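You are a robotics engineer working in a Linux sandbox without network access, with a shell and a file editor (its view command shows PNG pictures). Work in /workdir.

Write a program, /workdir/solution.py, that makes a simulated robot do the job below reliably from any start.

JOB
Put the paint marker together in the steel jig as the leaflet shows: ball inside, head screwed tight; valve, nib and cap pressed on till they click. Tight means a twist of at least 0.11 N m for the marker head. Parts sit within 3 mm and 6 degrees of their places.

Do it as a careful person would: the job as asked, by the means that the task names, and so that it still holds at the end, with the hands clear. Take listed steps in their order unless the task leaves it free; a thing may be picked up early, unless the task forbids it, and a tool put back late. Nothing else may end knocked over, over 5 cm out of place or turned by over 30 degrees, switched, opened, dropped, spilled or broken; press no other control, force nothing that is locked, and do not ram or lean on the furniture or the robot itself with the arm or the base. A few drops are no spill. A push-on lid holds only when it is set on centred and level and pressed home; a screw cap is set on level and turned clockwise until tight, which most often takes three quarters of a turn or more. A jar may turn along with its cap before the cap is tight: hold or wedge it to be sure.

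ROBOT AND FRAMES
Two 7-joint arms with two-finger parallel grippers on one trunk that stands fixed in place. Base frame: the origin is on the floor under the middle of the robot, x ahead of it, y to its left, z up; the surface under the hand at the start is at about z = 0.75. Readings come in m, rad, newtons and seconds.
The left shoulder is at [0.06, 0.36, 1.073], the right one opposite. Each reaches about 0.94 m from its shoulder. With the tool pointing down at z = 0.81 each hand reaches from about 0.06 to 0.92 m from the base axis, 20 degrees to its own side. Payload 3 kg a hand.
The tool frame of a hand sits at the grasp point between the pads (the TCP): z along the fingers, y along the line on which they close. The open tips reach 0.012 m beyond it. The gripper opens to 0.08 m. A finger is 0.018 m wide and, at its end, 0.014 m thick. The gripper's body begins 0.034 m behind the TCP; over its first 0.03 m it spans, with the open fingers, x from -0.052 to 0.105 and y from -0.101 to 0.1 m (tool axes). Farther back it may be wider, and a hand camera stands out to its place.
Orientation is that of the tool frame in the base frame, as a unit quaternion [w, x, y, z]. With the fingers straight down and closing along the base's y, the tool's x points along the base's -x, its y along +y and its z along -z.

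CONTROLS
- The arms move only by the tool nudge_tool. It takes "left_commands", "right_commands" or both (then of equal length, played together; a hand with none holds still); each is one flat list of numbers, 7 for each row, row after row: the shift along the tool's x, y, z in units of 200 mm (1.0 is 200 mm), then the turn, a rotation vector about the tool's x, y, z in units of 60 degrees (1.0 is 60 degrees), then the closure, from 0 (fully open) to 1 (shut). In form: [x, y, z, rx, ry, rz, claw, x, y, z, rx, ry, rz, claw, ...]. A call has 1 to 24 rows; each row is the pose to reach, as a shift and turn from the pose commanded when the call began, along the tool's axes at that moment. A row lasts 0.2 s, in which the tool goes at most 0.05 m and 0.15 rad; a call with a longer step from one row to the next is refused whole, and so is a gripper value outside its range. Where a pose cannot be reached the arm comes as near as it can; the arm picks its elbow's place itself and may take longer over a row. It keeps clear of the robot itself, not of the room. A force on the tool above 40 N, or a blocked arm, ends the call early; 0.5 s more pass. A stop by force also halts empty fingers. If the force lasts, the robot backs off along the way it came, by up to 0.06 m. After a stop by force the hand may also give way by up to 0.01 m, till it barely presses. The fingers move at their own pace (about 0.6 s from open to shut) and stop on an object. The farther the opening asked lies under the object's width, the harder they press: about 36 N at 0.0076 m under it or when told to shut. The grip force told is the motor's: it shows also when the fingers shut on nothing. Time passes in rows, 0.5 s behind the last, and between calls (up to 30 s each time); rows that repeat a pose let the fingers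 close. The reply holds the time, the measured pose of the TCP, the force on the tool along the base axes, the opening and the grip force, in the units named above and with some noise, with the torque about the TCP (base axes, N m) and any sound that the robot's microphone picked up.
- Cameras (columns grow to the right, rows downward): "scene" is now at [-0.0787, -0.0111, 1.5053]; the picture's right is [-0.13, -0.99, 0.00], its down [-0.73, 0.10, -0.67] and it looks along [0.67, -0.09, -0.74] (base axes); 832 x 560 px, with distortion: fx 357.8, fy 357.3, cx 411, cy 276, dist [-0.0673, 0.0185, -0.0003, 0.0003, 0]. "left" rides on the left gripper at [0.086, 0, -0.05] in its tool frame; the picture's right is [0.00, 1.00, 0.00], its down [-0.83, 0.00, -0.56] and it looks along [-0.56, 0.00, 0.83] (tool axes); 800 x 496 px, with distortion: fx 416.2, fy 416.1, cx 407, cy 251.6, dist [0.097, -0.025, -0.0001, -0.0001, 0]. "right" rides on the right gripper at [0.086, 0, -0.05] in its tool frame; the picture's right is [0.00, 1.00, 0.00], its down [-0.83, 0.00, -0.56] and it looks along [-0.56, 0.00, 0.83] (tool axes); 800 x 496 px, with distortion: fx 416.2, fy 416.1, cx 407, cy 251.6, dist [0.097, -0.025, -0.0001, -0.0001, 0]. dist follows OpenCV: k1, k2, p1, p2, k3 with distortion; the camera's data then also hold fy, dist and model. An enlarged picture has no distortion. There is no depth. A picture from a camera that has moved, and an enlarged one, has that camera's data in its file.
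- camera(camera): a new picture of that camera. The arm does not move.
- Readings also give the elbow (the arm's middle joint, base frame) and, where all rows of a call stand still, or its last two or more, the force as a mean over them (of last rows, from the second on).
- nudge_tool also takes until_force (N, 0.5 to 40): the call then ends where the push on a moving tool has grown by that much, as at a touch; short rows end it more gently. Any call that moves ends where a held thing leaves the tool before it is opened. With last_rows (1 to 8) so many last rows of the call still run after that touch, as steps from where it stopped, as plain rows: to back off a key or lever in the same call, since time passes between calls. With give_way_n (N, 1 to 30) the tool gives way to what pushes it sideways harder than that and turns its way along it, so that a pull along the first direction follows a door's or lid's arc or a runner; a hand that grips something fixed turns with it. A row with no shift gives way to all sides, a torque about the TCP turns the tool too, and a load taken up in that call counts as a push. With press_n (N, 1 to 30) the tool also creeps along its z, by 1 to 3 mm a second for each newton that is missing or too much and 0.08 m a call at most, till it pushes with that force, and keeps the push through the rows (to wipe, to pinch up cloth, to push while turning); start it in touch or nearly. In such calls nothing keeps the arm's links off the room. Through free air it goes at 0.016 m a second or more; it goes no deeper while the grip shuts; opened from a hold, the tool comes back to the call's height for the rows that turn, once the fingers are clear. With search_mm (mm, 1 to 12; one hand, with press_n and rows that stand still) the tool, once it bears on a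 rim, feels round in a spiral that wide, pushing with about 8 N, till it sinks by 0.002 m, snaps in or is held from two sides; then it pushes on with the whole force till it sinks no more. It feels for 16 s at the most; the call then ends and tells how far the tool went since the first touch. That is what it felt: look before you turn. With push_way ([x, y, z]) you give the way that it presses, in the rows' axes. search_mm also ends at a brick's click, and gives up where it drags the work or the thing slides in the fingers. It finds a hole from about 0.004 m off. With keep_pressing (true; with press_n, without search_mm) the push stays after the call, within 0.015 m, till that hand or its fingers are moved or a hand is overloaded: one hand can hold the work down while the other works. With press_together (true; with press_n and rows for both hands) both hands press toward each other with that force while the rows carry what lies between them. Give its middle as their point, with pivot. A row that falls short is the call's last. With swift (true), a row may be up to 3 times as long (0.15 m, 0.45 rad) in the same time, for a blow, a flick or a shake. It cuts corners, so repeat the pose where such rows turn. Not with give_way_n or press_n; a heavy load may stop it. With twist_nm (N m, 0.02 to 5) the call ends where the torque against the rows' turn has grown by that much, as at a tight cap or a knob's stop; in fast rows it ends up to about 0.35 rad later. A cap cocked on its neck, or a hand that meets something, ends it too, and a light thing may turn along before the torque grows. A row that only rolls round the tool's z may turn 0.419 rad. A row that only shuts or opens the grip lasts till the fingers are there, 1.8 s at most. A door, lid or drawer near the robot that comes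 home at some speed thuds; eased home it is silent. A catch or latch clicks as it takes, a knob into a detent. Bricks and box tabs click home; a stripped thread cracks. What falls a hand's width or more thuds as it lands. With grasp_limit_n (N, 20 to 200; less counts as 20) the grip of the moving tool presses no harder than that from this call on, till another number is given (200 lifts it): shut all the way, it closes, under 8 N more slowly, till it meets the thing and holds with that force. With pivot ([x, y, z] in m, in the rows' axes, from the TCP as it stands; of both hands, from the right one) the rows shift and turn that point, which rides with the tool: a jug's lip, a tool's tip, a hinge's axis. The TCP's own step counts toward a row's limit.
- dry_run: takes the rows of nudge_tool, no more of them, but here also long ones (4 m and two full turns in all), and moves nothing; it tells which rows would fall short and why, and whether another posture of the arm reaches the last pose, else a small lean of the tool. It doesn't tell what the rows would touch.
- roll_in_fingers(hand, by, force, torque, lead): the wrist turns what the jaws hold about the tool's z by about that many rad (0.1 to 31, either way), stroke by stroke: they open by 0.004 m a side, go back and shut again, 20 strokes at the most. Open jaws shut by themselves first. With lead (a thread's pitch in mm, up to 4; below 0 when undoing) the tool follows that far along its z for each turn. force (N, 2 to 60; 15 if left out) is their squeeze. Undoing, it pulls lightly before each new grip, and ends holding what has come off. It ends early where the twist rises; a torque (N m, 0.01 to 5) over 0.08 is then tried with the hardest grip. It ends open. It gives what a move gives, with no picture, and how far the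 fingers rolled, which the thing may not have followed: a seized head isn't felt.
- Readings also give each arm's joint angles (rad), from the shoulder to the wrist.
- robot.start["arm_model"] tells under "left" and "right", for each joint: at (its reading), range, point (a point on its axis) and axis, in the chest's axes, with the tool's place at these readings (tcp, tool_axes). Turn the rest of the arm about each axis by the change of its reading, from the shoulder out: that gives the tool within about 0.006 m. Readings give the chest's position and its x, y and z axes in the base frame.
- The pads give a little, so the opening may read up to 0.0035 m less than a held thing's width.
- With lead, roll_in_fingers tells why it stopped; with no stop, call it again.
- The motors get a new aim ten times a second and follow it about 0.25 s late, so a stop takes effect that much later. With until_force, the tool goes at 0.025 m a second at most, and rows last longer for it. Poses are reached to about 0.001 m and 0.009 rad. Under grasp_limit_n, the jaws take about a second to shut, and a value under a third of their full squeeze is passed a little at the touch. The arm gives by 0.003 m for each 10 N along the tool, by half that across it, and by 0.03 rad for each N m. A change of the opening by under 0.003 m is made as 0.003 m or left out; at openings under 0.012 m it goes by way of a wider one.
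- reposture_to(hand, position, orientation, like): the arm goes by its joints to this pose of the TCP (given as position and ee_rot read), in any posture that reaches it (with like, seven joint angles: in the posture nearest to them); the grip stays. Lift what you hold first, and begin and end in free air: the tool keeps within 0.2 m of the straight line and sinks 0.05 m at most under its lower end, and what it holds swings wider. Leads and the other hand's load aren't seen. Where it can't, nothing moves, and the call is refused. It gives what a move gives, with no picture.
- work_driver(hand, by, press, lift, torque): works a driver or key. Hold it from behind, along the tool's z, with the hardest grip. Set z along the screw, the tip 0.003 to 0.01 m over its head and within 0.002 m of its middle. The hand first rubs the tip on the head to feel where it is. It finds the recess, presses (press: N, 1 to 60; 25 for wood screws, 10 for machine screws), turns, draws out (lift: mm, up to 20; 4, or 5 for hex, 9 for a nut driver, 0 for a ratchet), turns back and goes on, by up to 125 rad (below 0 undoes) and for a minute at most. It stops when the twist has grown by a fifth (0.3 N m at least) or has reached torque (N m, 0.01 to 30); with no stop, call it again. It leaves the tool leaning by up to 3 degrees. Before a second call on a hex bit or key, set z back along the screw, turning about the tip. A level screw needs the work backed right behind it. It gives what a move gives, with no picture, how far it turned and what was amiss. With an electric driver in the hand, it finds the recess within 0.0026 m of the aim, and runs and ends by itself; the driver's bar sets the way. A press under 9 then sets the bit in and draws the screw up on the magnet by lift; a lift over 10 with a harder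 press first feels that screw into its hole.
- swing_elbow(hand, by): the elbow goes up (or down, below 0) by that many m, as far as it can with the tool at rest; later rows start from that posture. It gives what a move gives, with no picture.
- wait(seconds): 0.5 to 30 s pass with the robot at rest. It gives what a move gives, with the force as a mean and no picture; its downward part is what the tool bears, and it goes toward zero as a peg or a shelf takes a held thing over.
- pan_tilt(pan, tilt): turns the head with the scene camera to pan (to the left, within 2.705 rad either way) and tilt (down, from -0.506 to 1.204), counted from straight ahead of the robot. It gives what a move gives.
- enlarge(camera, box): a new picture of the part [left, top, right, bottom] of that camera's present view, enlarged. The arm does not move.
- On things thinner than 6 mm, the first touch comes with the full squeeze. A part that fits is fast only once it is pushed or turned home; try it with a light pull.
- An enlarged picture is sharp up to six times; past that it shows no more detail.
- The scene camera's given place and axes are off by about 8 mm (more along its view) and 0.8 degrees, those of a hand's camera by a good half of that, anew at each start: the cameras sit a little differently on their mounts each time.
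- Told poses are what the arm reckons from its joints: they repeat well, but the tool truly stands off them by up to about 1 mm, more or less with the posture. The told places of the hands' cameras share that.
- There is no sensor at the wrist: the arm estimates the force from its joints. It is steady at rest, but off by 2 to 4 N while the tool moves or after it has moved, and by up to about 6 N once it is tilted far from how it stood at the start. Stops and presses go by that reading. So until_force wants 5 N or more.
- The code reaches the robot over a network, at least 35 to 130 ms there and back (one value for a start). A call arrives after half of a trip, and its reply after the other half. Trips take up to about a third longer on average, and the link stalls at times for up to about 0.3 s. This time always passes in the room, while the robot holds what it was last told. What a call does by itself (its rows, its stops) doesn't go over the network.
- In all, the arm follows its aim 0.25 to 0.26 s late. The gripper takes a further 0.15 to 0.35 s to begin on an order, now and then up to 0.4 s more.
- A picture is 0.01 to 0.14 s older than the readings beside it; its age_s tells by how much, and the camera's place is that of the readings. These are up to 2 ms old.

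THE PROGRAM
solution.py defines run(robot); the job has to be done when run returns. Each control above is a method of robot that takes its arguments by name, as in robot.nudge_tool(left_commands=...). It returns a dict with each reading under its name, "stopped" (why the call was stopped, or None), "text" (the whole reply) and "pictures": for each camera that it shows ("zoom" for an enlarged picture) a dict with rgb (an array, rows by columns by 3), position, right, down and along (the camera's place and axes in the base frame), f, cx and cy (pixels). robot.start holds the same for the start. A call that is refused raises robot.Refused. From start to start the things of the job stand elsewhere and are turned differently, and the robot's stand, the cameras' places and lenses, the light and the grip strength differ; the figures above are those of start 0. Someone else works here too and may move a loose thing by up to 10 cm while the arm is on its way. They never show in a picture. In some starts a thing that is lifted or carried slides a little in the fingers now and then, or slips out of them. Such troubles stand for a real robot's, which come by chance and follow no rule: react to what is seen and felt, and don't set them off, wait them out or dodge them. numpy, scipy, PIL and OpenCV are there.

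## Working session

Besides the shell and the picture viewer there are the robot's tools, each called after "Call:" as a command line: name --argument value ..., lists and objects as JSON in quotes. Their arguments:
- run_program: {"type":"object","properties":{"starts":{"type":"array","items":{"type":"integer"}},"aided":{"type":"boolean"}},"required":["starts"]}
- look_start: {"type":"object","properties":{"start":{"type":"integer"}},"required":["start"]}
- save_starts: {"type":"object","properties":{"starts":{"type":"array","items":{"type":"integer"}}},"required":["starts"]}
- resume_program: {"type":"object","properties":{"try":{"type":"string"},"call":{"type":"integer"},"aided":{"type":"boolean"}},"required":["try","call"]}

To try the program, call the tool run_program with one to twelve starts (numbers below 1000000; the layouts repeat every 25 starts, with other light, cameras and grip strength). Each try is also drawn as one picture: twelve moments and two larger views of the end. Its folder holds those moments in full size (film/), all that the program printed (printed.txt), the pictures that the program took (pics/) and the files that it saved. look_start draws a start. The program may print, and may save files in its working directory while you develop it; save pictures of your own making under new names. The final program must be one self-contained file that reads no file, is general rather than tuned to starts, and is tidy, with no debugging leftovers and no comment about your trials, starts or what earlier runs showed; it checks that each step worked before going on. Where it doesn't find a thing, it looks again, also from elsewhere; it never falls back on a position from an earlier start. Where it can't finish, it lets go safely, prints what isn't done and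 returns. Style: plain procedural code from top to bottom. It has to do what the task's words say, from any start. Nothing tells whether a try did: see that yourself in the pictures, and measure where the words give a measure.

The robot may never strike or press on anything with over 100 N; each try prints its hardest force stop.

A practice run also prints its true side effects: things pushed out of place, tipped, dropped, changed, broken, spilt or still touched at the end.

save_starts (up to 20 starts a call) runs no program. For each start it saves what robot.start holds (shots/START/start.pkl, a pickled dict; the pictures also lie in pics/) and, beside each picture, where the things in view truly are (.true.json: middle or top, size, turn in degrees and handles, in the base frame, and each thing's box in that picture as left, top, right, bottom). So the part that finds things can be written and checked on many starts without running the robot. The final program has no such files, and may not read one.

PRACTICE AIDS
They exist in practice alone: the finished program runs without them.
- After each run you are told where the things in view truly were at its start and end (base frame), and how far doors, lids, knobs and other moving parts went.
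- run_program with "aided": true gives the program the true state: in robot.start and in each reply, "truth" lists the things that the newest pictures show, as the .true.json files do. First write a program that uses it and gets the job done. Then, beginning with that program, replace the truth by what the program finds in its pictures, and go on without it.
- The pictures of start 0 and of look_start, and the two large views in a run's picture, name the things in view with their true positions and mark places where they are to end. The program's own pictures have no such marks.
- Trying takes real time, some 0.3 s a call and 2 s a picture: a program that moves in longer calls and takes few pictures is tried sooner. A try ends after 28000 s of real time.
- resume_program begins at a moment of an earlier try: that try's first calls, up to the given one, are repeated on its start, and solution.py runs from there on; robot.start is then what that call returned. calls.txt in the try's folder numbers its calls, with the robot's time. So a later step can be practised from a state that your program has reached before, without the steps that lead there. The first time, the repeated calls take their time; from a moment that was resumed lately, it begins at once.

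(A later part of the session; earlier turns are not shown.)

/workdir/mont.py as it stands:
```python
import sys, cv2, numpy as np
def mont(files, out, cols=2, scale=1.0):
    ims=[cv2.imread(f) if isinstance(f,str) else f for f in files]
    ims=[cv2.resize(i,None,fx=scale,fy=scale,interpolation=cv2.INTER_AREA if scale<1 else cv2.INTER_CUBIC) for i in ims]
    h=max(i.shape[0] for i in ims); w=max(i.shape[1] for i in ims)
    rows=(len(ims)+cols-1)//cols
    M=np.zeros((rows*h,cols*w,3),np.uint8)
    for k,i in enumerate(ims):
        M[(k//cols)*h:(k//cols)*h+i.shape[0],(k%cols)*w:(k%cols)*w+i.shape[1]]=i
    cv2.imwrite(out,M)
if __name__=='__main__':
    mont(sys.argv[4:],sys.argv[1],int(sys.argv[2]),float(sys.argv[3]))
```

```bash
cd /workdir; d=$(ls -d runs/* | tail -1); cat $d/printed.txt | cut -c1-230; python3 mont.py tmp/m1.png 2 1 $(ls $d/pics/*zoom.png | head -12)
```

```text
0 0.0802 0.1 3.1
0.5 0.0399 0.1 5.3
1 0.0 27.9 7.4
[0.0003, 0, 0] [0. 0. 0.] [0. 0. 0.] [2.2, -1.3, -0.3] 8.4
[0.0003, 0, 0] [1.2002 0.3    0.0976] [0. 0. 0.] [2.3, -1.5, -0.9] 9.3
[0, 0.0003, 0] [0.0002 0.     0.1   ] [0. 0. 0.] [2.2, -1.6, -0.6] 10.3
[0, 0.0003, 0] [0. 0. 0.] [0. 0. 0.] [2.3, -1.4, -0.8] 11.2
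[-0.001, 0, 0] [-1.2004  1.     -0.1976] [0. 0. 0.] [1.8, -1.4, -1.1] 12.2
[0, -0.001, 0] [ 0.4002 -1.7     0.0992] [0. 0. 0.] [1.3, 0.0, -0.9] 13.1
[0, 0, 0.001] [ 0.0024 -0.1     1.2   ] [0. 0. 0.] [0.8, -0.6, -1.0] 14.1
[0.02, 0, 0] [19.4992  0.2    -0.439 ] [0. 0. 0.] [2.1, -1.1, -1.3] 15.0
[0, 0.02, 0] [ 0.4006 19.6     0.2992] [-0.     0.    -0.002] [1.5, -1.3, -0.9] 16.0
[0, 0, 0.02] [-0.5614  0.6988 20.0012] [0. 0. 0.] [1.1, 0.1, 0.5] 16.9
[ 0.0998  0.0002 -0.1002] [1.1, 0.2, 0.2]
0 start [0.5994 0.1208 0.8094] [ 0.35  0.54  0.07  2.06 -0.06  0.55  0.46] [2.0, -1.0, -1.7] None
  touch 12.8 0.1 [0.8, -0.3, -0.3] [-0.05, 0.01, 0.21] stopped in row 11 (left hand): the force on the tool changed by as much as was asked; the commanded pose now lies on the row's line, as far along as the tool got
20 start [0.5993 0.12   0.8102] [0.3  0.53 0.09 2.1  0.67 0.47 1.35] [1.2, -1.4, -0.9] None
  touch 15.3 19.9 [1.4, -1.2, -1.7] [0.0, -0.04, 0.07] stopped in row 12 (left hand): the force on the tool passed its limit at 40 N (the readings are from after the stop); the commanded pose is now the measured one
35 start [0.6003 0.1193 0.8098] [0.08 0.56 0.27 2.09 0.99 0.54 1.  ] [2.8, -1.5, -0.7] None
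  touch 15.5 35.1 [0.9, -1.9, -1.6] [0.04, -0.07, 0.1] stopped in row 11 (left hand): the force on the tool changed by as much as was asked; the commanded pose now lies on the row's line, as far along as the tool got
45 start [0.5997 0.1208 0.8093] [-0.04  0.59  0.34  2.08  1.16  0.63  0.79] [-0.1, -1.1, -0.9] None
  touch 15.9 45.0 [1.2, 0.0, 0.0] [0.01, -0.02, 0.08] stopped in row 11 (left hand): the force on the tool passed its limit at 40 N (the readings are from after the stop); the commanded pose is now the measured one
55 start [0.5998 0.1195 0.8098] [-0.13  0.64  0.38  2.05  1.25  0.77  0.66] [0.5, -1.5, -0.5] None
  touch 17.4 54.9 [-0.4, -3.3, -0.6] [0.24, -0.22, 0.32] stopped in row 10 (left hand): the force on the tool changed by as much as was asked; the commanded pose now lies on the row's line, as far along as the tool got
65 start [0.5998 0.1204 0.8092] [-0.21  0.7   0.41  2.03  1.33  0.91  0.55] [-0.2, -0.5, -2.1] None
  touch 28.0 64.8 [0.3, -2.2, -0.2] [0.16, -0.12, 0.23] stopped in row 8 (left hand): the force on the tool changed by as much as was asked; the commanded pose now lies on the row's line, as far along as the tool got
-15 start [0.5997 0.1206 0.8097] [-0.08  0.58  0.45  2.13  0.02  0.4  -1.3 ] [1.1, -2.1, 0.0] None
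  touch 14.7 15.1 [0.9, -1.3, 0.7] [0.12, 0.08, 0.26] stopped in row 11 (left hand): the force on the tool passed its limit at 40 N (the readings are from after the stop); the commanded pose is now the measured one
-25 start [0.6001 0.1202 0.859 ] [-0.33  0.53  0.69  2.17  0.22  0.43 -1.49] [1.0, -1.8, -1.2] None
  touch 15.3 24.9 [0.9, -0.7, -0.4] [0.09, 0.01, 0.11] stopped in row 21 (left hand): the force on the tool changed by as much as was asked; the commanded pose now lies on the row's line, as far along as the tool got
-35 start [0.5998 0.1199 0.8606] [-0.55  0.64  0.88  2.19  0.31  0.4  -1.65] [-0.2, -1.3, -0.8] None
  touch 15.6 35.1 [0.2, -0.7, -1.8] [-0.06, -0.13, 0.18] stopped in row 22 (left hand): the force on the tool changed by as much as was asked; the commanded pose now lies on the row's line, as far along as the tool got
-50 start [0.5999 0.1201 0.8598] [-0.78  0.88  1.08  2.2   0.34  0.38 -1.83] [0.4, -1.4, -1.0] None
  touch 41.8 49.9 [-1.5, -0.9, -0.6] [0.03, -0.21, 0.23] stopped in row 16 (left hand): the force on the tool changed by as much as was asked; the commanded pose now lies on the row's line, as far along as the tool got
-65 start [0.6001 0.1197 0.8603] [-0.93  1.15  1.16  2.18  0.34  0.41 -1.98] [-0.3, -1.2, 0.5] None
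  touch 70.0 64.8 [0.0, -1.6, -2.4] [-0.03, -0.15, 0.21] stopped in row 10 (left hand): the force on the tool changed by as much as was asked; the commanded pose now lies on the row's line, as far along as the tool got
time: 96.1
left_position: [0.6, 0.1196, 0.82]
left_ee_rot: [0.379, 0.597, 0.597, -0.379]
left_contact_force: [0.0, -1.6, -2.4]
left_wrist_torque: [-0.03, -0.15, 0.21]
left_grip_width: 0.0
left_grip_force: 0.1
left_joint angles: [-0.888, 1.22, 1.1, 2.142, 0.312, 0.393, -2.019]
left_elbow: [0.312, 0.554, 1.147]
right_position: [0.5963, -0.286, 1.0549]
right_ee_rot: [0.0, 0.0, 1.0, 0.0]
right_contact_force: [1.2, -1.0, -0.5]
right_wrist_torque: [0.15, 0.02, 0.16]
right_grip_width: 0.0802
right_grip_force: 0.0
right_joint angles: [0.093, -0.002, 0.045, 2.115, 0.0, 1.028, 0.138]
right_elbow: [0.141, -0.349, 1.3891]
left joints allow a turn about the tool's z of: [2.269, -4.538]
chest position: [-0.0001, -0.0, 1.0728]
chest axes: [[1.0, 0.0, 0.0], [0.0, 1.0, 0.0], [0.0, 0.0, 1.0]]
head pan, tilt: [-0.129, 0.834]
stops so far: 3, the hardest at 40 N
stopped in row 10 (left hand): the force on the tool changed by as much as was asked; the commanded pose now lies on the row's line, as far along as the tool got
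```

View /workdir/tmp/m1.png

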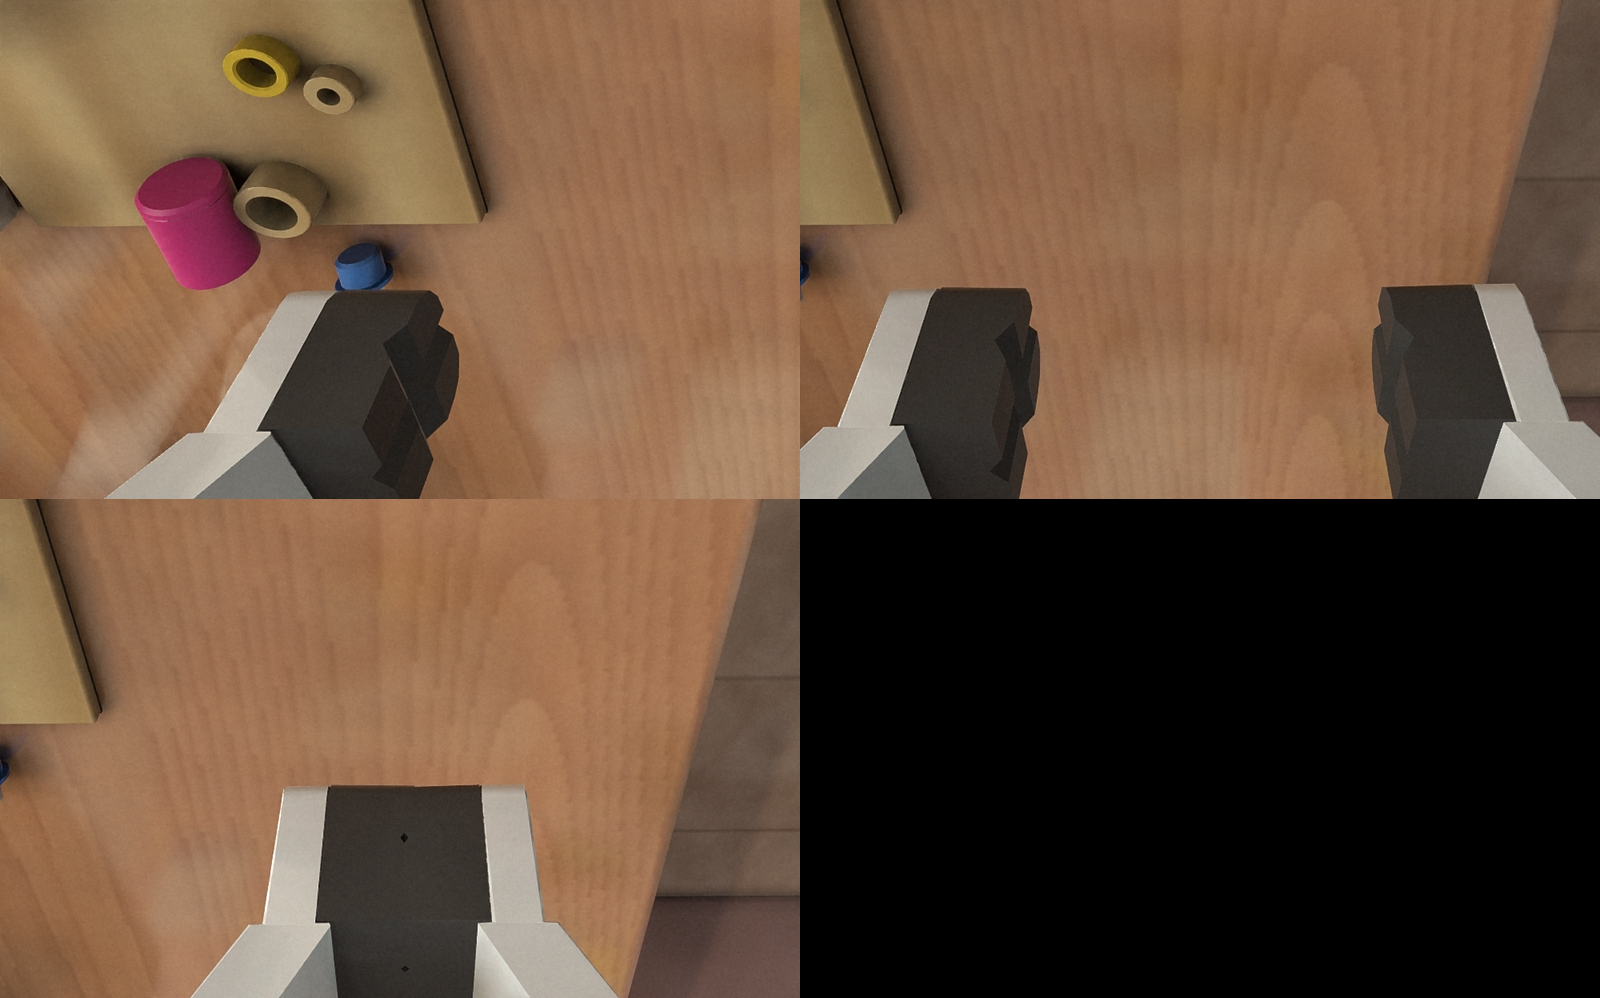

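```bash
cd /workdir
cat > p1_core.py <<'E'
import re

import cv2
import numpy as np
from scipy.spatial.transform import Rotation

MM = 0.001
UP = np.array([0.0, 0.0, 1.0])
DOWN = np.diag([-1.0, 1.0, -1.0])
HANDS = ("left", "right")
SIDE = {"left": 1.0, "right": -1.0}

state = {}


# ---------------------------------------------------------------- geometry

def unit(v):
    v = np.asarray(v, float)
    return v / np.maximum(np.linalg.norm(v, axis=-1, keepdims=True), 1e-12)


def turn(vector):
    return Rotation.from_rotvec(vector).as_matrix()


def about(axis, degrees):
    return turn(np.multiply.outer(np.radians(degrees), np.eye(3)["xyz".index(axis)]))


def turn_vector(R):
    return Rotation.from_matrix(R).as_rotvec()


def pose(R, p):
    R, p = np.asarray(R, float), np.asarray(p, float)
    T = np.zeros(np.broadcast_shapes(R.shape[:-2], p.shape[:-1]) + (4, 4))
    T[..., :3, :3], T[..., :3, 3], T[..., 3, 3] = R, p, 1.0
    return T


def shift(v):
    return pose(np.eye(3), v)


def inverse(T):
    return np.linalg.inv(T)


def apply(T, points):
    return np.asarray(points, float) @ T[:3, :3].T + T[:3, 3]


def swing(a, b):
    """The shortest turn that takes direction a to direction b."""
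    axis = np.cross(a, b)
    if np.linalg.norm(axis) < 1e-9:
        axis = np.cross(a, [0.6, 0.8, 0.1])
    return turn(unit(axis) * np.arccos(np.clip(unit(a) @ unit(b), -1, 1)))


def angle(a, b):
    return np.degrees(np.arccos(np.clip(np.sum(unit(a) * unit(b), axis=-1), -1, 1)))


# -------------------------------------------------------------- kinematics

def load_arms(start):
    chest = pose(np.array(start["chest axes"]).T, start["chest position"])
    state["arm"] = {}
    for hand in HANDS:
        m = start["arm_model"][hand]
        state["arm"][hand] = {
            "at": np.array(m["at"]), "range": np.array(m["range"]),
            "point": apply(chest, m["point"]), "axis": unit(np.array(m["axis"]) @ chest[:3, :3].T),
            "tool": chest @ pose(turn(turn_vector(np.array(m["tool_axes"]).T)), m["tcp"])}


def forward(hand, q):
    """Tool poses, joint points and joint axes for rows of joint angles."""
    arm = state["arm"][hand]
    R, t = np.tile(np.eye(3), (len(q), 1, 1)), np.zeros((len(q), 3))
    points, axes = np.zeros((2, len(q), 7, 3))
    for j in range(7):
        points[:, j], axes[:, j] = R @ arm["point"][j] + t, R @ arm["axis"][j]
        R = R @ turn(np.outer(q[:, j] - arm["at"][j], arm["axis"][j]))
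        t = points[:, j] - R @ arm["point"][j]
    return pose(R, t) @ arm["tool"], points, axes


def solve(hand, goals, seed=None, steps=40):
    """Joint angles for tool poses, elbow up; with the strain of each posture (inf: out of reach)."""
    arm = state["arm"][hand]
    low, high = arm["range"][:, 0] + 0.12, arm["range"][:, 1] - 0.12
    low[3] = 0.62
    if seed is None:
        out = goals[:, :3, 3] - 0.15 * goals[:, :3, 2] - arm["point"][0]
        q = np.tile([0.0, 0.3, 0.0, 1.9, 0.0, 0.9, 0.0], (len(goals), 1))
        q[:, 0] = np.arctan2(out[:, 1], out[:, 0]) * np.sign(arm["axis"][0, 2])
        T, _, axes = forward(hand, q)
        x = np.array([swing(g[:3, 2], t[:3, 2]) @ g[:3, 0] for g, t in zip(goals, T)])
        roll = np.arctan2(np.sum(np.cross(T[:, :3, 0], x) * axes[:, 6], 1), np.sum(T[:, :3, 0] * x, 1))
        middle = arm["range"][6].mean()
        q[:, 6] = (roll - middle + np.pi) % (2 * np.pi) - np.pi + middle
    else:
        q = np.array(np.broadcast_to(seed, (len(goals), 7)))
    for step in range(steps + 1):
        T, points, axes = forward(hand, q)
        miss = np.hstack([goals[:, :3, 3] - T[:, :3, 3],
                          0.3 * turn_vector(goals[:, :3, :3] @ T[:, :3, :3].transpose(0, 2, 1))])
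        J = np.concatenate([np.cross(axes, T[:, None, :3, 3] - points), 0.3 * axes], 2).transpose(0, 2, 1)
        JJ = J @ J.transpose(0, 2, 1)
        if step == steps:
            break
        rest = -0.15 * q * [0, 0, 1, 0, 0.3, 0, 0] * (seed is None and step < steps - 10)
        push = np.linalg.solve(JJ + 3e-4 * np.eye(6), miss[..., None] - J @ rest[..., None])
        dq = (J.transpose(0, 2, 1) @ push)[..., 0] + rest
        q = np.clip(q + dq / np.maximum(1, np.abs(dq).max(1, keepdims=True) / 0.4), low, high)
    room = np.minimum(q - low, high - q)
    agility = np.sqrt(np.maximum(np.linalg.eigvalsh(JJ)[:, 0], 0))
    strain = (np.maximum(0, 1 - room / 0.45) ** 2).sum(1) + 2 * np.maximum(0, 1 - agility / 0.08) ** 2
    strain += 0.15 * (q[:, 2] ** 2 + q[:, 4] ** 2)
    return q, np.where(np.linalg.norm(miss, axis=1) < 1.0 * MM, strain, np.inf)
E
cat > dev_motion.py <<'E'
import pickle
def order(name, **arguments):
    reply = getattr(state["robot"], name)(**arguments)
    if "left_position" in reply:
        state["reply"] = reply
    return reply
def tool(hand):
    w, x, y, z = state["reply"][hand + "_ee_rot"]
    return pose(Rotation.from_quat([x, y, z, w]).as_matrix(), state["reply"][hand + "_position"])
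def joints(hand): return np.array(state["reply"][hand + "_joint angles"])
def line(hand,goal,claw=0,step=0.04,**kw):
    for it in range(6):
        D=inverse(tool(hand))@goal
        d=D[:3,3]; w=turn_vector(D[:3,:3])
        n=max(1,int(np.ceil(max(np.linalg.norm(d)/step,np.linalg.norm(w)/0.14))))
        rows=[]
        for k in range(1,min(n,23)+1):
            rows+=list(d*k/n/0.2)+list(w*k/n/(np.pi/3))+[claw]
        rows+=rows[-7:]
        r=order('nudge_tool',**{hand+'_commands':[float(x) for x in rows]},**kw)
        if n<=23 or r['stopped']: break
    return r
def keep(tag,h,pic):
    p=dict(pic); p['rgb']=cv2.imencode('.png',p['rgb'])[1]
    state.setdefault('out',[]).append((tag,h,p,tool(h),state['reply'][h+'_grip_width']))
def zoombox(h,box,tag):
    keep(tag,h,order('enlarge',camera=h,box=box)['pictures']['zoom'])
E
cat > ex1.py <<'E'
def run(robot):
    state.update(robot=robot,reply=robot.start); load_arms(robot.start)
    np.set_printoptions(precision=2,suppress=True,linewidth=200)
    for h in HANDS: line(h,pose(DOWN,[0.33,0.38*SIDE[h],1.15]))
    for h in HANDS:
        s=SIDE[h]
        G=pose(about('y',22 if h=='left' else 10)@DOWN,[0.53 if h=='left' else 0.48,0.06*s,1.16 if h=='left' else 1.1])
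        q,st=solve(h,G[None]); line(h,G); print(h,q,st,joints(h))
        zoombox(h,[60,366,280,496],'open0'); zoombox(h,[530,366,750,496],'open1')
        keep('full',h,order('camera',camera=h)['pictures'][h])
        order('nudge_tool',**{h+'_commands':[0,0,0,0,0,0,1]}); order('nudge_tool',**{h+'_commands':[0,0,0,0,0,0,1]})
        zoombox(h,[297,366,517,496],'shut')
        for box in ([60,0,420,260],[380,0,740,260],[60,236,420,496],[380,236,740,496]): zoombox(h,box,'tile')
        line(h,pose(DOWN,[0.33,0.38*SIDE[h],1.15]))
    pickle.dump((state['out'],robot.start['truth']),open('views.pkl','wb'))
E
cat p1_core.py dev_motion.py ex1.py > solution.py
```

```text
(no output)
```

Call:
run_program --starts '[1,7]' --aided true

```text
start 1: the program ran to its end; ended at 22 s after 26 calls; force stops 0; side effects: none; picture: runs/008_start1/film.png
truly, at the start (base frame, m): steel jig middle [0.612, -0.009, 0.776], turned 175.0 degrees; marker barrel middle [0.78, -0.032, 0.807], turned 54.0 degrees; mixing ball middle [0.501, 0.027, 0.764], turned -21.0 degrees; yellow flow ring middle [0.679, 0.114, 0.762], turned 29.0 degrees; marker valve middle [0.782, 0.062, 0.773], turned -174.0 degrees; marker head middle [0.507, 0.128, 0.774], turned -66.0 degrees; marker nib middle [0.745, 0.135, 0.765], turned 102.0 degrees; marker cap middle [0.505, -0.021, 0.772], turned -5.0 degrees; paint marker leaflet middle [0.65, -0.348, 0.883], turned -180.0 degrees; purple tape roll middle [0.468, -0.211, 0.772], turned 0.0 degrees; paint marker board middle [0.63, 0.05, 0.761], turned -180.0 degrees
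truly, at the end (base frame, m): steel jig middle [0.612, -0.009, 0.776], turned 175.0 degrees; marker barrel middle [0.78, -0.032, 0.807], turned 54.0 degrees; mixing ball middle [0.501, 0.027, 0.764], turned -21.0 degrees; yellow flow ring middle [0.679, 0.114, 0.762], turned 29.0 degrees; marker valve middle [0.782, 0.062, 0.773], turned -174.0 degrees; marker head middle [0.507, 0.128, 0.774], turned -66.0 degrees; marker nib middle [0.745, 0.135, 0.765], turned 102.0 degrees; marker cap middle [0.505, -0.021, 0.772], turned -5.0 degrees; purple tape roll middle [0.468, -0.211, 0.772], turned 0.0 degrees
left [[0.49 0.22 0.01 1.52 0.18 1.74 0.5 ]] [0.] [0.26 0.22 0.27 1.52 0.13 1.73 0.53]
right [[ 0.58 -0.03  0.    2.    0.1   1.32  0.55]] [0.] [ 0.23 -0.03  0.36  2.    0.11  1.32  0.55]

start 7: the program ran to its end; ended at 24 s after 26 calls; force stops 0; side effects: none; picture: runs/008_start7/film.png
truly, at the start (base frame, m): steel jig middle [0.616, 0.005, 0.775], turned -177.0 degrees; marker barrel middle [0.751, -0.054, 0.764], turned -28.0 degrees; mixing ball middle [0.759, 0.189, 0.764], turned 157.0 degrees; yellow flow ring middle [0.596, 0.091, 0.762], turned 25.0 degrees; marker valve middle [0.858, 0.163, 0.761], turned 89.0 degrees; marker head middle [0.428, 0.045, 0.766], turned -2.0 degrees; marker nib middle [0.659, 0.203, 0.757], turned 101.0 degrees; marker cap middle [0.711, 0.143, 0.773], turned 77.0 degrees; purple tape roll middle [0.518, -0.161, 0.772], turned 0.0 degrees; paint marker leaflet middle [0.7, -0.298, 0.883], turned -180.0 degrees; paint marker board middle [0.68, 0.1, 0.761], turned 180.0 degrees
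truly, at the end (base frame, m): steel jig middle [0.616, 0.005, 0.775], turned -177.0 degrees; marker barrel middle [0.751, -0.054, 0.764], turned -28.0 degrees; mixing ball middle [0.759, 0.189, 0.764], turned 157.0 degrees; yellow flow ring middle [0.596, 0.091, 0.762], turned 25.0 degrees; marker valve middle [0.858, 0.163, 0.761], turned 89.0 degrees; marker head middle [0.428, 0.045, 0.766], turned -2.0 degrees; marker nib middle [0.659, 0.203, 0.757], turned 101.0 degrees; marker cap middle [0.711, 0.143, 0.773], turned 77.0 degrees
left [[0.49 0.22 0.01 1.52 0.18 1.74 0.5 ]] [0.] [0.23 0.23 0.3  1.52 0.13 1.74 0.54]
right [[ 0.58 -0.03  0.    2.    0.1   1.32  0.55]] [0.] [ 0.34 -0.03  0.25  2.    0.11  1.32  0.55]
```

```bash
cd /workdir; d=$(ls -d runs/* | tail -1); ls $d/pics/*png; python3 mont.py tmp/m1.png 4 0.55 $(ls $d/pics/*.png | tail -16)
```

```text
runs/008_start7/pics/000_left.png
runs/008_start7/pics/000_right.png
runs/008_start7/pics/000_scene.png
runs/008_start7/pics/005_zoom.png
runs/008_start7/pics/006_zoom.png
runs/008_start7/pics/007_left.png
runs/008_start7/pics/011_zoom.png
runs/008_start7/pics/012_zoom.png
runs/008_start7/pics/013_zoom.png
runs/008_start7/pics/014_zoom.png
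runs/008_start7/pics/015_zoom.png
runs/008_start7/pics/019_zoom.png
runs/008_start7/pics/020_zoom.png
runs/008_start7/pics/021_right.png
runs/008_start7/pics/024_zoom.png
runs/008_start7/pics/025_zoom.png
runs/008_start7/pics/026_zoom.png
runs/008_start7/pics/027_zoom.png
runs/008_start7/pics/028_zoom.png
```

View /workdir/tmp/m1.png

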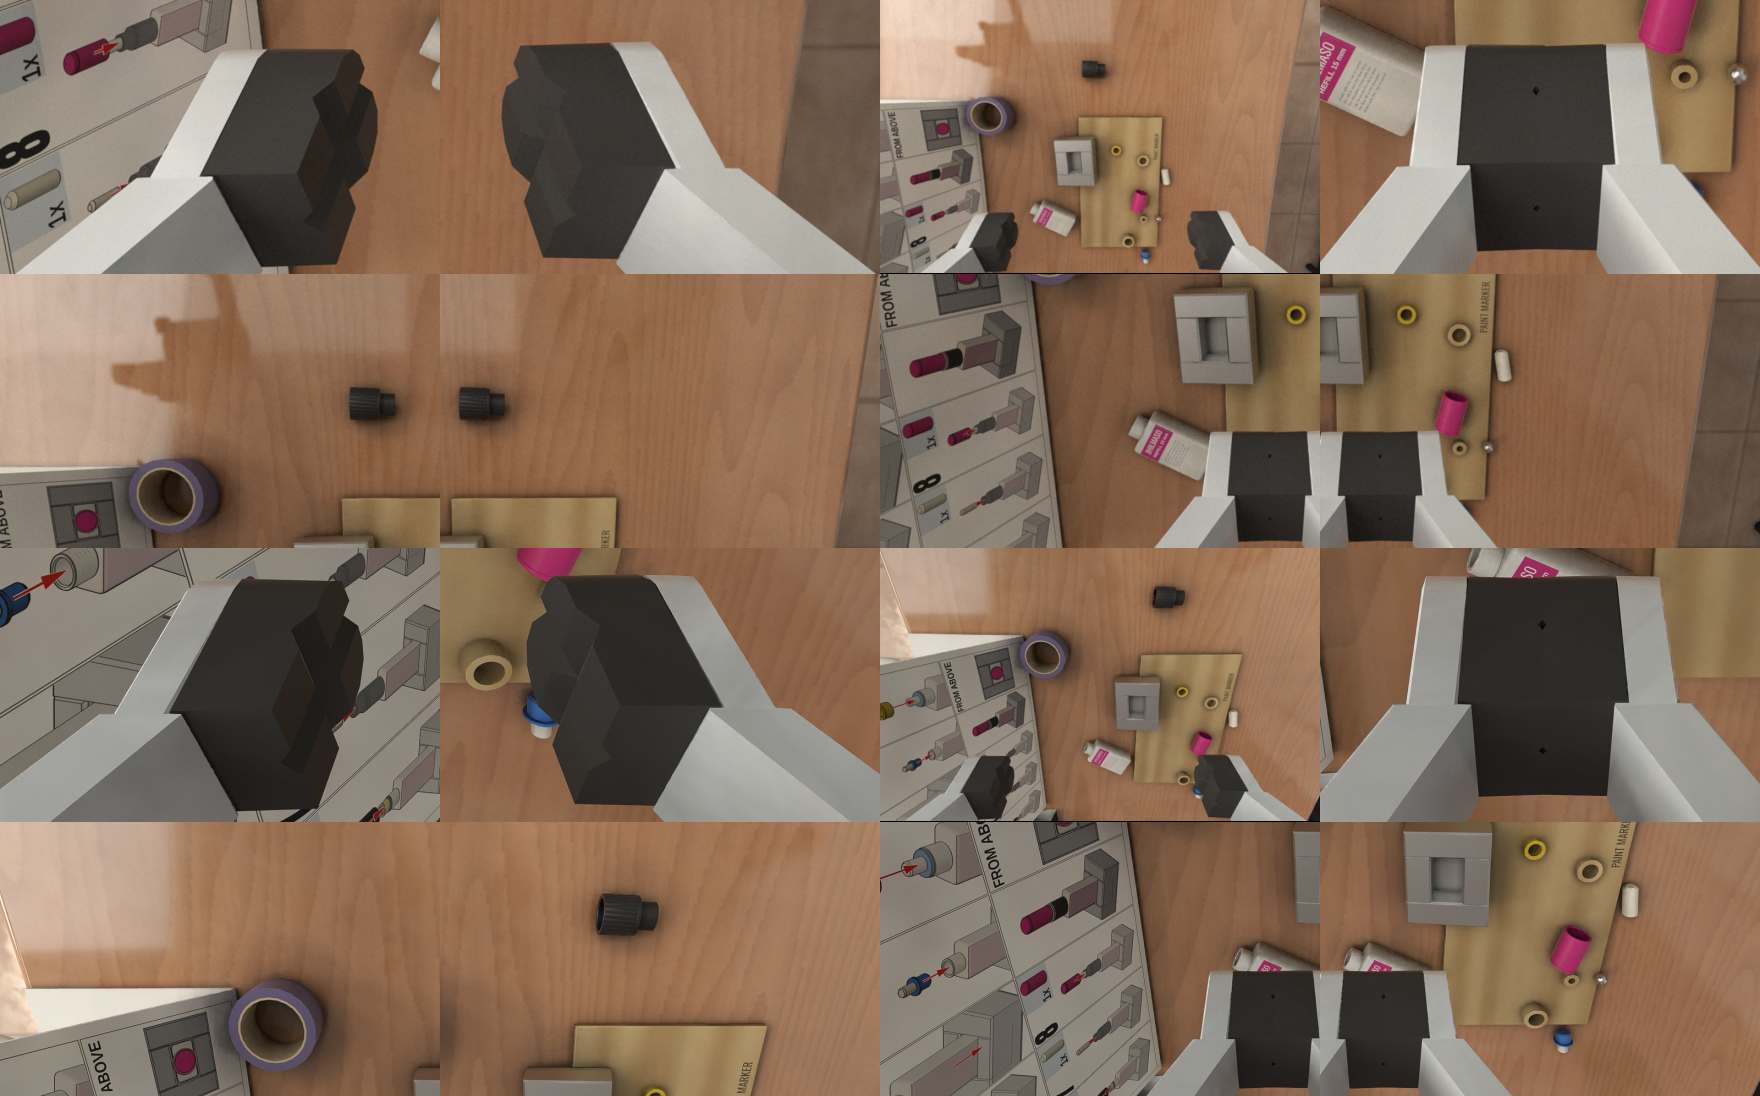

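```bash
cd /workdir; cat > ex1.py <<'E'
def project(c,P):
    P=np.atleast_2d(P)-c['position']
    z=P@c['along']; x=P@c['right']/z; y=P@c['down']/z
    if 'dist' in c:
        k=c['dist']; r2=x*x+y*y; s=1+k[0]*r2+k[1]*r2*r2; x=x*s; y=y*s
    return np.stack([c['cx']+c['f']*x,c['cy']+c.get('fy',c['f'])*y],1)
def run(robot):
    state.update(robot=robot,reply=robot.start); load_arms(robot.start)
    T={t['name']:t for t in robot.start['truth']}
    for h in HANDS: line(h,pose(DOWN,[0.33,0.38*SIDE[h],1.15]))
    for h in HANDS:
        s=SIDE[h]
        G=pose(about('x',-8*s)@about('y',18)@DOWN,[0.50,0.12*s+0.01,1.24])
        line(h,G)
        zoombox(h,[60,356,290,496],'open0'); zoombox(h,[520,356,750,496],'open1')
        c=order('camera',camera=h)['pictures'][h]; keep('full',h,c)
        for box in ([130,20,430,260],[380,20,680,260],[130,220,430,460],[380,220,680,460]): zoombox(h,box,'tile')
        for n in ['steel jig','mixing ball','yellow flow ring','marker valve','marker head','marker nib','marker cap','marker barrel']:
            u=project(c,np.array(T[n]['centre']))[0]
            w=80 if n in ('steel jig','marker barrel') else 64; hh=w*0.62
            x=int(np.clip(u[0],w,800-w)); y=int(np.clip(u[1],hh+1,496-hh))
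            zoombox(h,[int(x-w),int(y-hh),int(x+w),int(y+hh)],n)
        order('nudge_tool',**{h+'_commands':[0,0,0,0,0,0,1]}); order('nudge_tool',**{h+'_commands':[0,0,0,0,0,0,1]})
        zoombox(h,[292,356,522,496],'shut')
        if h=='left': line(h,pose(DOWN,[0.33,0.38*SIDE[h],1.15]))
    pickle.dump((state['out'],robot.start['truth']),open('views.pkl','wb'))
E
cat p1_core.py dev_motion.py ex1.py > solution.py; df -h . | tail -1
```

```text
/dev/vda        252G  1.7G   80G   3% /
```

Call:
run_program --starts '[0,2,3,5,7,8,11,15,18,19,21,24]' --aided true

```text
start 0: the program ran to its end; ended at 19 s after 41 calls; force stops 0; side effects: none; picture: runs/009_start0/film.png
truly, at the start (base frame, m): steel jig middle [0.609, -0.124, 0.776], turned 23.0 degrees; marker barrel middle [0.763, -0.196, 0.773], turned -99.0 degrees; mixing ball middle [0.513, -0.003, 0.764], turned 151.0 degrees; yellow flow ring middle [0.699, -0.016, 0.762], turned 145.0 degrees; marker valve middle [0.814, -0.015, 0.761], turned -84.0 degrees; marker head middle [0.635, 0.029, 0.774], turned 139.0 degrees; marker nib middle [0.444, 0.039, 0.758], turned 5.0 degrees; marker cap middle [0.766, -0.058, 0.772], turned 84.0 degrees; paint marker leaflet middle [0.65, -0.448, 0.883], turned -180.0 degrees; purple tape roll middle [0.468, -0.311, 0.772], turned 0.0 degrees; paint marker board middle [0.63, -0.05, 0.761], turned -180.0 degrees
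truly, at the end (base frame, m): steel jig middle [0.609, -0.124, 0.776], turned 23.0 degrees; marker barrel middle [0.763, -0.196, 0.773], turned -99.0 degrees; mixing ball middle [0.513, -0.003, 0.764], turned 151.0 degrees; yellow flow ring middle [0.699, -0.016, 0.762], turned 145.0 degrees; marker valve middle [0.814, -0.015, 0.761], turned -84.0 degrees; marker head middle [0.635, 0.029, 0.774], turned 139.0 degrees; marker nib middle [0.444, 0.039, 0.758], turned 5.0 degrees; marker cap middle [0.766, -0.058, 0.772], turned 84.0 degrees

start 2: the program ran to its end; ended at 22 s after 41 calls; force stops 0; side effects: none; picture: runs/009_start2/film.png
truly, at the start (base frame, m): steel jig middle [0.649, 0.108, 0.776], turned -80.0 degrees; marker barrel middle [0.77, 0.065, 0.807], turned -1.0 degrees; mixing ball middle [0.715, 0.0, 0.756], turned 96.0 degrees; yellow flow ring middle [0.539, 0.107, 0.762], turned 174.0 degrees; marker valve middle [0.777, -0.013, 0.761], turned 172.0 degrees; marker head middle [0.488, -0.01, 0.768], turned -52.0 degrees; marker nib middle [0.453, 0.145, 0.757], turned 165.0 degrees; marker cap middle [0.495, 0.191, 0.772], turned -171.0 degrees; paint marker leaflet middle [0.65, -0.298, 0.883], turned -180.0 degrees; purple tape roll middle [0.468, -0.161, 0.772], turned 0.0 degrees; paint marker board middle [0.63, 0.1, 0.761], turned 180.0 degrees
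truly, at the end (base frame, m): steel jig middle [0.649, 0.108, 0.776], turned -80.0 degrees; marker barrel middle [0.77, 0.065, 0.807], turned -1.0 degrees; mixing ball middle [0.715, 0.0, 0.756], turned 96.0 degrees; yellow flow ring middle [0.539, 0.107, 0.762], turned 174.0 degrees; marker valve middle [0.777, -0.013, 0.761], turned 172.0 degrees; marker head middle [0.488, -0.01, 0.768], turned -52.0 degrees; marker nib middle [0.453, 0.145, 0.757], turned 165.0 degrees; marker cap middle [0.495, 0.191, 0.772], turned -171.0 degrees

start 3: the program ran to its end; ended at 22 s after 41 calls; force stops 0; side effects: none; picture: runs/009_start3/film.png
truly, at the start (base frame, m): steel jig middle [0.693, 0.03, 0.776], turned 10.0 degrees; marker barrel middle [0.773, -0.055, 0.764], turned -9.0 degrees; mixing ball middle [0.727, 0.1, 0.764], turned 95.0 degrees; yellow flow ring middle [0.683, 0.104, 0.762], turned 155.0 degrees; marker valve middle [0.763, 0.172, 0.771], turned -8.0 degrees; marker head middle [0.588, 0.058, 0.774], turned 61.0 degrees; marker nib middle [0.628, 0.186, 0.765], turned 58.0 degrees; marker cap middle [0.807, 0.091, 0.772], turned 95.0 degrees; paint marker leaflet middle [0.7, -0.298, 0.883], turned -180.0 degrees; purple tape roll middle [0.518, -0.161, 0.772], turned 0.0 degrees; paint marker board middle [0.68, 0.1, 0.761], turned -180.0 degrees
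truly, at the end (base frame, m): steel jig middle [0.693, 0.03, 0.776], turned 10.0 degrees; marker barrel middle [0.773, -0.055, 0.764], turned -9.0 degrees; mixing ball middle [0.727, 0.1, 0.764], turned 95.0 degrees; yellow flow ring middle [0.683, 0.104, 0.762], turned 155.0 degrees; marker valve middle [0.763, 0.172, 0.771], turned -8.0 degrees; marker head middle [0.588, 0.058, 0.774], turned 61.0 degrees; marker nib middle [0.628, 0.186, 0.765], turned 58.0 degrees; marker cap middle [0.807, 0.091, 0.772], turned 95.0 degrees

start 5: the program ran to its end; ended at 22 s after 41 calls; force stops 0; side effects: none; picture: runs/009_start5/film.png
truly, at the start (base frame, m): steel jig middle [0.486, 0.033, 0.776], turned 153.0 degrees; marker barrel middle [0.783, -0.073, 0.807], turned -113.0 degrees; mixing ball middle [0.661, -0.013, 0.764], turned -167.0 degrees; yellow flow ring middle [0.654, -0.048, 0.762], turned 62.0 degrees; marker valve middle [0.719, 0.008, 0.771], turned -24.0 degrees; marker head middle [0.605, -0.051, 0.774], turned -164.0 degrees; marker nib middle [0.729, -0.104, 0.762], turned -142.0 degrees; marker cap middle [0.644, 0.102, 0.769], turned 130.0 degrees; paint marker leaflet middle [0.65, -0.398, 0.883], turned -180.0 degrees; purple tape roll middle [0.468, -0.261, 0.772], turned 0.0 degrees; paint marker board middle [0.63, 0.0, 0.761], turned 180.0 degrees
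truly, at the end (base frame, m): steel jig middle [0.486, 0.033, 0.776], turned 153.0 degrees; marker barrel middle [0.783, -0.073, 0.807], turned -113.0 degrees; mixing ball middle [0.661, -0.013, 0.764], turned -167.0 degrees; yellow flow ring middle [0.654, -0.048, 0.762], turned 62.0 degrees; marker valve middle [0.719, 0.008, 0.771], turned -24.0 degrees; marker head middle [0.605, -0.051, 0.774], turned -164.0 degrees; marker nib middle [0.729, -0.104, 0.762], turned -142.0 degrees; marker cap middle [0.644, 0.102, 0.769], turned 130.0 degrees

start 7: the program ran to its end; ended at 23 s after 41 calls; force stops 0; side effects: none; picture: runs/009_start7/film.png
truly, at the start (base frame, m): steel jig middle [0.616, 0.005, 0.775], turned -177.0 degrees; marker barrel middle [0.751, -0.054, 0.764], turned -28.0 degrees; mixing ball middle [0.759, 0.189, 0.764], turned 157.0 degrees; yellow flow ring middle [0.596, 0.091, 0.762], turned 25.0 degrees; marker valve middle [0.858, 0.163, 0.761], turned 89.0 degrees; marker head middle [0.428, 0.045, 0.766], turned -2.0 degrees; marker nib middle [0.659, 0.203, 0.757], turned 101.0 degrees; marker cap middle [0.711, 0.143, 0.773], turned 77.0 degrees; purple tape roll middle [0.518, -0.161, 0.772], turned 0.0 degrees; paint marker leaflet middle [0.7, -0.298, 0.883], turned -180.0 degrees; paint marker board middle [0.68, 0.1, 0.761], turned 180.0 degrees
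truly, at the end (base frame, m): steel jig middle [0.616, 0.005, 0.775], turned -177.0 degrees; marker barrel middle [0.751, -0.054, 0.764], turned -28.0 degrees; mixing ball middle [0.759, 0.189, 0.764], turned 157.0 degrees; yellow flow ring middle [0.596, 0.091, 0.762], turned 25.0 degrees; marker valve middle [0.858, 0.163, 0.761], turned 89.0 degrees; marker head middle [0.428, 0.045, 0.766], turned -2.0 degrees; marker nib middle [0.659, 0.203, 0.757], turned 101.0 degrees; marker cap middle [0.711, 0.143, 0.773], turned 77.0 degrees

start 8: the program ran to its end; ended at 22 s after 41 calls; force stops 0; side effects: none; picture: runs/009_start8/film.png
truly, at the start (base frame, m): steel jig middle [0.541, -0.075, 0.776], turned 144.0 degrees; marker barrel middle [0.745, 0.151, 0.764], turned -171.0 degrees; mixing ball middle [0.59, 0.07, 0.764], turned 55.0 degrees; yellow flow ring middle [0.675, 0.088, 0.763], turned 92.0 degrees; marker valve middle [0.718, -0.012, 0.771], turned -155.0 degrees; marker head middle [0.52, 0.043, 0.774], turned -166.0 degrees; marker nib middle [0.814, -0.091, 0.758], turned -11.0 degrees; marker cap middle [0.355, 0.039, 0.765], turned -178.0 degrees; paint marker leaflet middle [0.65, -0.398, 0.883], turned -180.0 degrees; purple tape roll middle [0.468, -0.261, 0.772], turned 0.0 degrees; paint marker board middle [0.63, 0.0, 0.761], turned 180.0 degrees
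truly, at the end (base frame, m): steel jig middle [0.541, -0.075, 0.776], turned 144.0 degrees; marker barrel middle [0.745, 0.151, 0.764], turned -171.0 degrees; mixing ball middle [0.59, 0.07, 0.764], turned 55.0 degrees; yellow flow ring middle [0.675, 0.088, 0.763], turned 92.0 degrees; marker valve middle [0.718, -0.012, 0.771], turned -155.0 degrees; marker head middle [0.52, 0.043, 0.774], turned -166.0 degrees; marker nib middle [0.814, -0.091, 0.758], turned -11.0 degrees; marker cap middle [0.355, 0.039, 0.765], turned -178.0 degrees

start 11: the program ran to its end; ended at 19 s after 41 calls; force stops 0; side effects: none; picture: runs/009_start11/film.png
truly, at the start (base frame, m): steel jig middle [0.691, -0.149, 0.775], turned -125.0 degrees; marker barrel middle [0.805, -0.116, 0.807], turned 171.0 degrees; mixing ball middle [0.592, -0.057, 0.764], turned 157.0 degrees; yellow flow ring middle [0.776, -0.03, 0.762], turned 3.0 degrees; marker valve middle [0.871, -0.017, 0.76], turned 27.0 degrees; marker head middle [0.592, 0.027, 0.774], turned -76.0 degrees; marker nib middle [0.532, 0.02, 0.765], turned -15.0 degrees; marker cap middle [0.668, -0.01, 0.772], turned -29.0 degrees; purple tape roll middle [0.518, -0.311, 0.772], turned 0.0 degrees; paint marker leaflet middle [0.7, -0.448, 0.883], turned -180.0 degrees; paint marker board middle [0.68, -0.05, 0.761], turned 180.0 degrees
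truly, at the end (base frame, m): steel jig middle [0.691, -0.149, 0.775], turned -125.0 degrees; marker barrel middle [0.805, -0.116, 0.807], turned 171.0 degrees; mixing ball middle [0.592, -0.057, 0.764], turned 157.0 degrees; yellow flow ring middle [0.776, -0.03, 0.762], turned 3.0 degrees; marker valve middle [0.871, -0.017, 0.76], turned 27.0 degrees; marker head middle [0.592, 0.027, 0.774], turned -76.0 degrees; marker nib middle [0.532, 0.02, 0.765], turned -15.0 degrees; marker cap middle [0.668, -0.01, 0.772], turned -29.0 degrees

start 15: the program ran to its end; ended at 23 s after 41 calls; force stops 0; side effects: none; picture: runs/009_start15/film.png
truly, at the start (base frame, m): steel jig middle [0.608, 0.026, 0.776], turned 22.0 degrees; marker barrel middle [0.741, 0.02, 0.807], turned -135.0 degrees; mixing ball middle [0.565, 0.139, 0.772], turned 170.0 degrees; yellow flow ring middle [0.764, 0.144, 0.762], turned 7.0 degrees; marker valve middle [0.519, 0.045, 0.771], turned -88.0 degrees; marker head middle [0.498, 0.176, 0.774], turned 83.0 degrees; marker nib middle [0.692, 0.117, 0.765], turned 87.0 degrees; marker cap middle [0.462, 0.117, 0.77], turned 180.0 degrees; paint marker leaflet middle [0.65, -0.298, 0.883], turned -180.0 degrees; purple tape roll middle [0.468, -0.161, 0.772], turned 0.0 degrees; paint marker board middle [0.63, 0.1, 0.761], turned 180.0 degrees
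truly, at the end (base frame, m): steel jig middle [0.608, 0.026, 0.776], turned 22.0 degrees; marker barrel middle [0.741, 0.02, 0.807], turned -135.0 degrees; mixing ball middle [0.565, 0.139, 0.772], turned 170.0 degrees; yellow flow ring middle [0.764, 0.144, 0.762], turned 7.0 degrees; marker valve middle [0.519, 0.045, 0.771], turned -88.0 degrees; marker head middle [0.498, 0.176, 0.774], turned 83.0 degrees; marker nib middle [0.692, 0.117, 0.765], turned 87.0 degrees; marker cap middle [0.462, 0.117, 0.77], turned 180.0 degrees

start 18: the program ran to its end; ended at 20 s after 41 calls; force stops 0; side effects: none; picture: runs/009_start18/film.png
truly, at the start (base frame, m): steel jig middle [0.761, -0.035, 0.776], turned 97.0 degrees; marker barrel middle [0.485, -0.031, 0.807], turned -32.0 degrees; mixing ball middle [0.479, 0.07, 0.765], turned -55.0 degrees; yellow flow ring middle [0.663, 0.146, 0.759], turned 20.0 degrees; marker valve middle [0.816, 0.077, 0.761], turned -30.0 degrees; marker head middle [0.614, 0.099, 0.774], turned 162.0 degrees; marker nib middle [0.734, 0.047, 0.765], turned 49.0 degrees; marker cap middle [0.532, 0.104, 0.773], turned 4.0 degrees; paint marker leaflet middle [0.65, -0.348, 0.883], turned -180.0 degrees; purple tape roll middle [0.468, -0.211, 0.772], turned 0.0 degrees; paint marker board middle [0.63, 0.05, 0.761], turned 180.0 degrees
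truly, at the end (base frame, m): steel jig middle [0.761, -0.035, 0.776], turned 97.0 degrees; marker barrel middle [0.485, -0.031, 0.807], turned -32.0 degrees; mixing ball middle [0.479, 0.07, 0.765], turned -55.0 degrees; yellow flow ring middle [0.663, 0.146, 0.759], turned 20.0 degrees; marker valve middle [0.816, 0.077, 0.761], turned -30.0 degrees; marker head middle [0.614, 0.099, 0.774], turned 162.0 degrees; marker nib middle [0.734, 0.047, 0.765], turned 49.0 degrees; marker cap middle [0.532, 0.104, 0.773], turned 4.0 degrees

start 19: the program ran to its end; ended at 21 s after 41 calls; force stops 0; side effects: none; picture: runs/009_start19/film.png
truly, at the start (base frame, m): steel jig middle [0.68, -0.04, 0.776], turned -180.0 degrees; marker barrel middle [0.795, -0.144, 0.773], turned -74.0 degrees; mixing ball middle [0.613, 0.098, 0.756], turned -17.0 degrees; yellow flow ring middle [0.514, 0.063, 0.76], turned -91.0 degrees; marker valve middle [0.771, -0.001, 0.771], turned -72.0 degrees; marker head middle [0.584, -0.063, 0.774], turned -128.0 degrees; marker nib middle [0.692, 0.119, 0.757], turned -106.0 degrees; marker cap middle [0.662, 0.038, 0.773], turned 101.0 degrees; purple tape roll middle [0.518, -0.261, 0.772], turned 0.0 degrees; paint marker leaflet middle [0.7, -0.398, 0.883], turned -180.0 degrees; paint marker board middle [0.68, 0.0, 0.761], turned -180.0 degrees
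truly, at the end (base frame, m): steel jig middle [0.68, -0.04, 0.776], turned -180.0 degrees; marker barrel middle [0.795, -0.144, 0.773], turned -74.0 degrees; mixing ball middle [0.613, 0.098, 0.756], turned -17.0 degrees; yellow flow ring middle [0.514, 0.063, 0.76], turned -91.0 degrees; marker valve middle [0.771, -0.001, 0.771], turned -72.0 degrees; marker head middle [0.584, -0.063, 0.774], turned -128.0 degrees; marker nib middle [0.692, 0.119, 0.757], turned -106.0 degrees; marker cap middle [0.662, 0.038, 0.773], turned 101.0 degrees

start 21: the program ran to its end; ended at 22 s after 41 calls; force stops 0; side effects: none; picture: runs/009_start21/film.png
truly, at the start (base frame, m): steel jig middle [0.616, -0.119, 0.776], turned 51.0 degrees; marker barrel middle [0.856, -0.181, 0.764], turned -130.0 degrees; mixing ball middle [0.653, -0.013, 0.764], turned -130.0 degrees; yellow flow ring middle [0.61, -0.03, 0.762], turned 15.0 degrees; marker valve middle [0.772, 0.035, 0.771], turned 124.0 degrees; marker head middle [0.501, -0.13, 0.774], turned 59.0 degrees; marker nib middle [0.717, -0.071, 0.765], turned 123.0 degrees; marker cap middle [0.609, 0.032, 0.772], turned 9.0 degrees; paint marker leaflet middle [0.65, -0.448, 0.883], turned -180.0 degrees; purple tape roll middle [0.468, -0.311, 0.772], turned 0.0 degrees; paint marker board middle [0.63, -0.05, 0.761], turned -180.0 degrees; desk calendar middle [0.995, -0.365, 0.814], turned 4.0 degrees
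truly, at the end (base frame, m): steel jig middle [0.616, -0.119, 0.776], turned 51.0 degrees; marker barrel middle [0.856, -0.181, 0.764], turned -130.0 degrees; mixing ball middle [0.653, -0.013, 0.764], turned -130.0 degrees; yellow flow ring middle [0.61, -0.03, 0.762], turned 15.0 degrees; marker valve middle [0.772, 0.035, 0.771], turned 124.0 degrees; marker head middle [0.501, -0.13, 0.774], turned 59.0 degrees; marker nib middle [0.717, -0.071, 0.765], turned 123.0 degrees; marker cap middle [0.609, 0.032, 0.772], turned 9.0 degrees

start 24: the program ran to its end; ended at 22 s after 41 calls; force stops 0; side effects: none; picture: runs/009_start24/film.png
truly, at the start (base frame, m): steel jig middle [0.66, -0.202, 0.774], turned 93.0 degrees; marker barrel middle [0.789, -0.134, 0.807], turned -121.0 degrees; mixing ball middle [0.705, -0.073, 0.764], turned 144.0 degrees; yellow flow ring middle [0.58, -0.076, 0.762], turned 84.0 degrees; marker valve middle [0.794, -0.05, 0.771], turned 50.0 degrees; marker head middle [0.574, -0.133, 0.774], turned -144.0 degrees; marker nib middle [0.83, -0.203, 0.762], turned -146.0 degrees; marker cap middle [0.658, -0.013, 0.772], turned 25.0 degrees; purple tape roll middle [0.518, -0.361, 0.772], turned 0.0 degrees; paint marker board middle [0.68, -0.1, 0.761], turned -180.0 degrees; paint marker leaflet middle [0.7, -0.498, 0.883], turned -180.0 degrees
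truly, at the end (base frame, m): steel jig middle [0.66, -0.202, 0.774], turned 93.0 degrees; marker barrel middle [0.789, -0.134, 0.807], turned -121.0 degrees; mixing ball middle [0.705, -0.073, 0.764], turned 144.0 degrees; yellow flow ring middle [0.58, -0.076, 0.762], turned 84.0 degrees; marker valve middle [0.794, -0.05, 0.771], turned 50.0 degrees; marker head middle [0.574, -0.133, 0.774], turned -144.0 degrees; marker nib middle [0.83, -0.203, 0.762], turned -146.0 degrees; marker cap middle [0.658, -0.013, 0.772], turned 25.0 degrees
```

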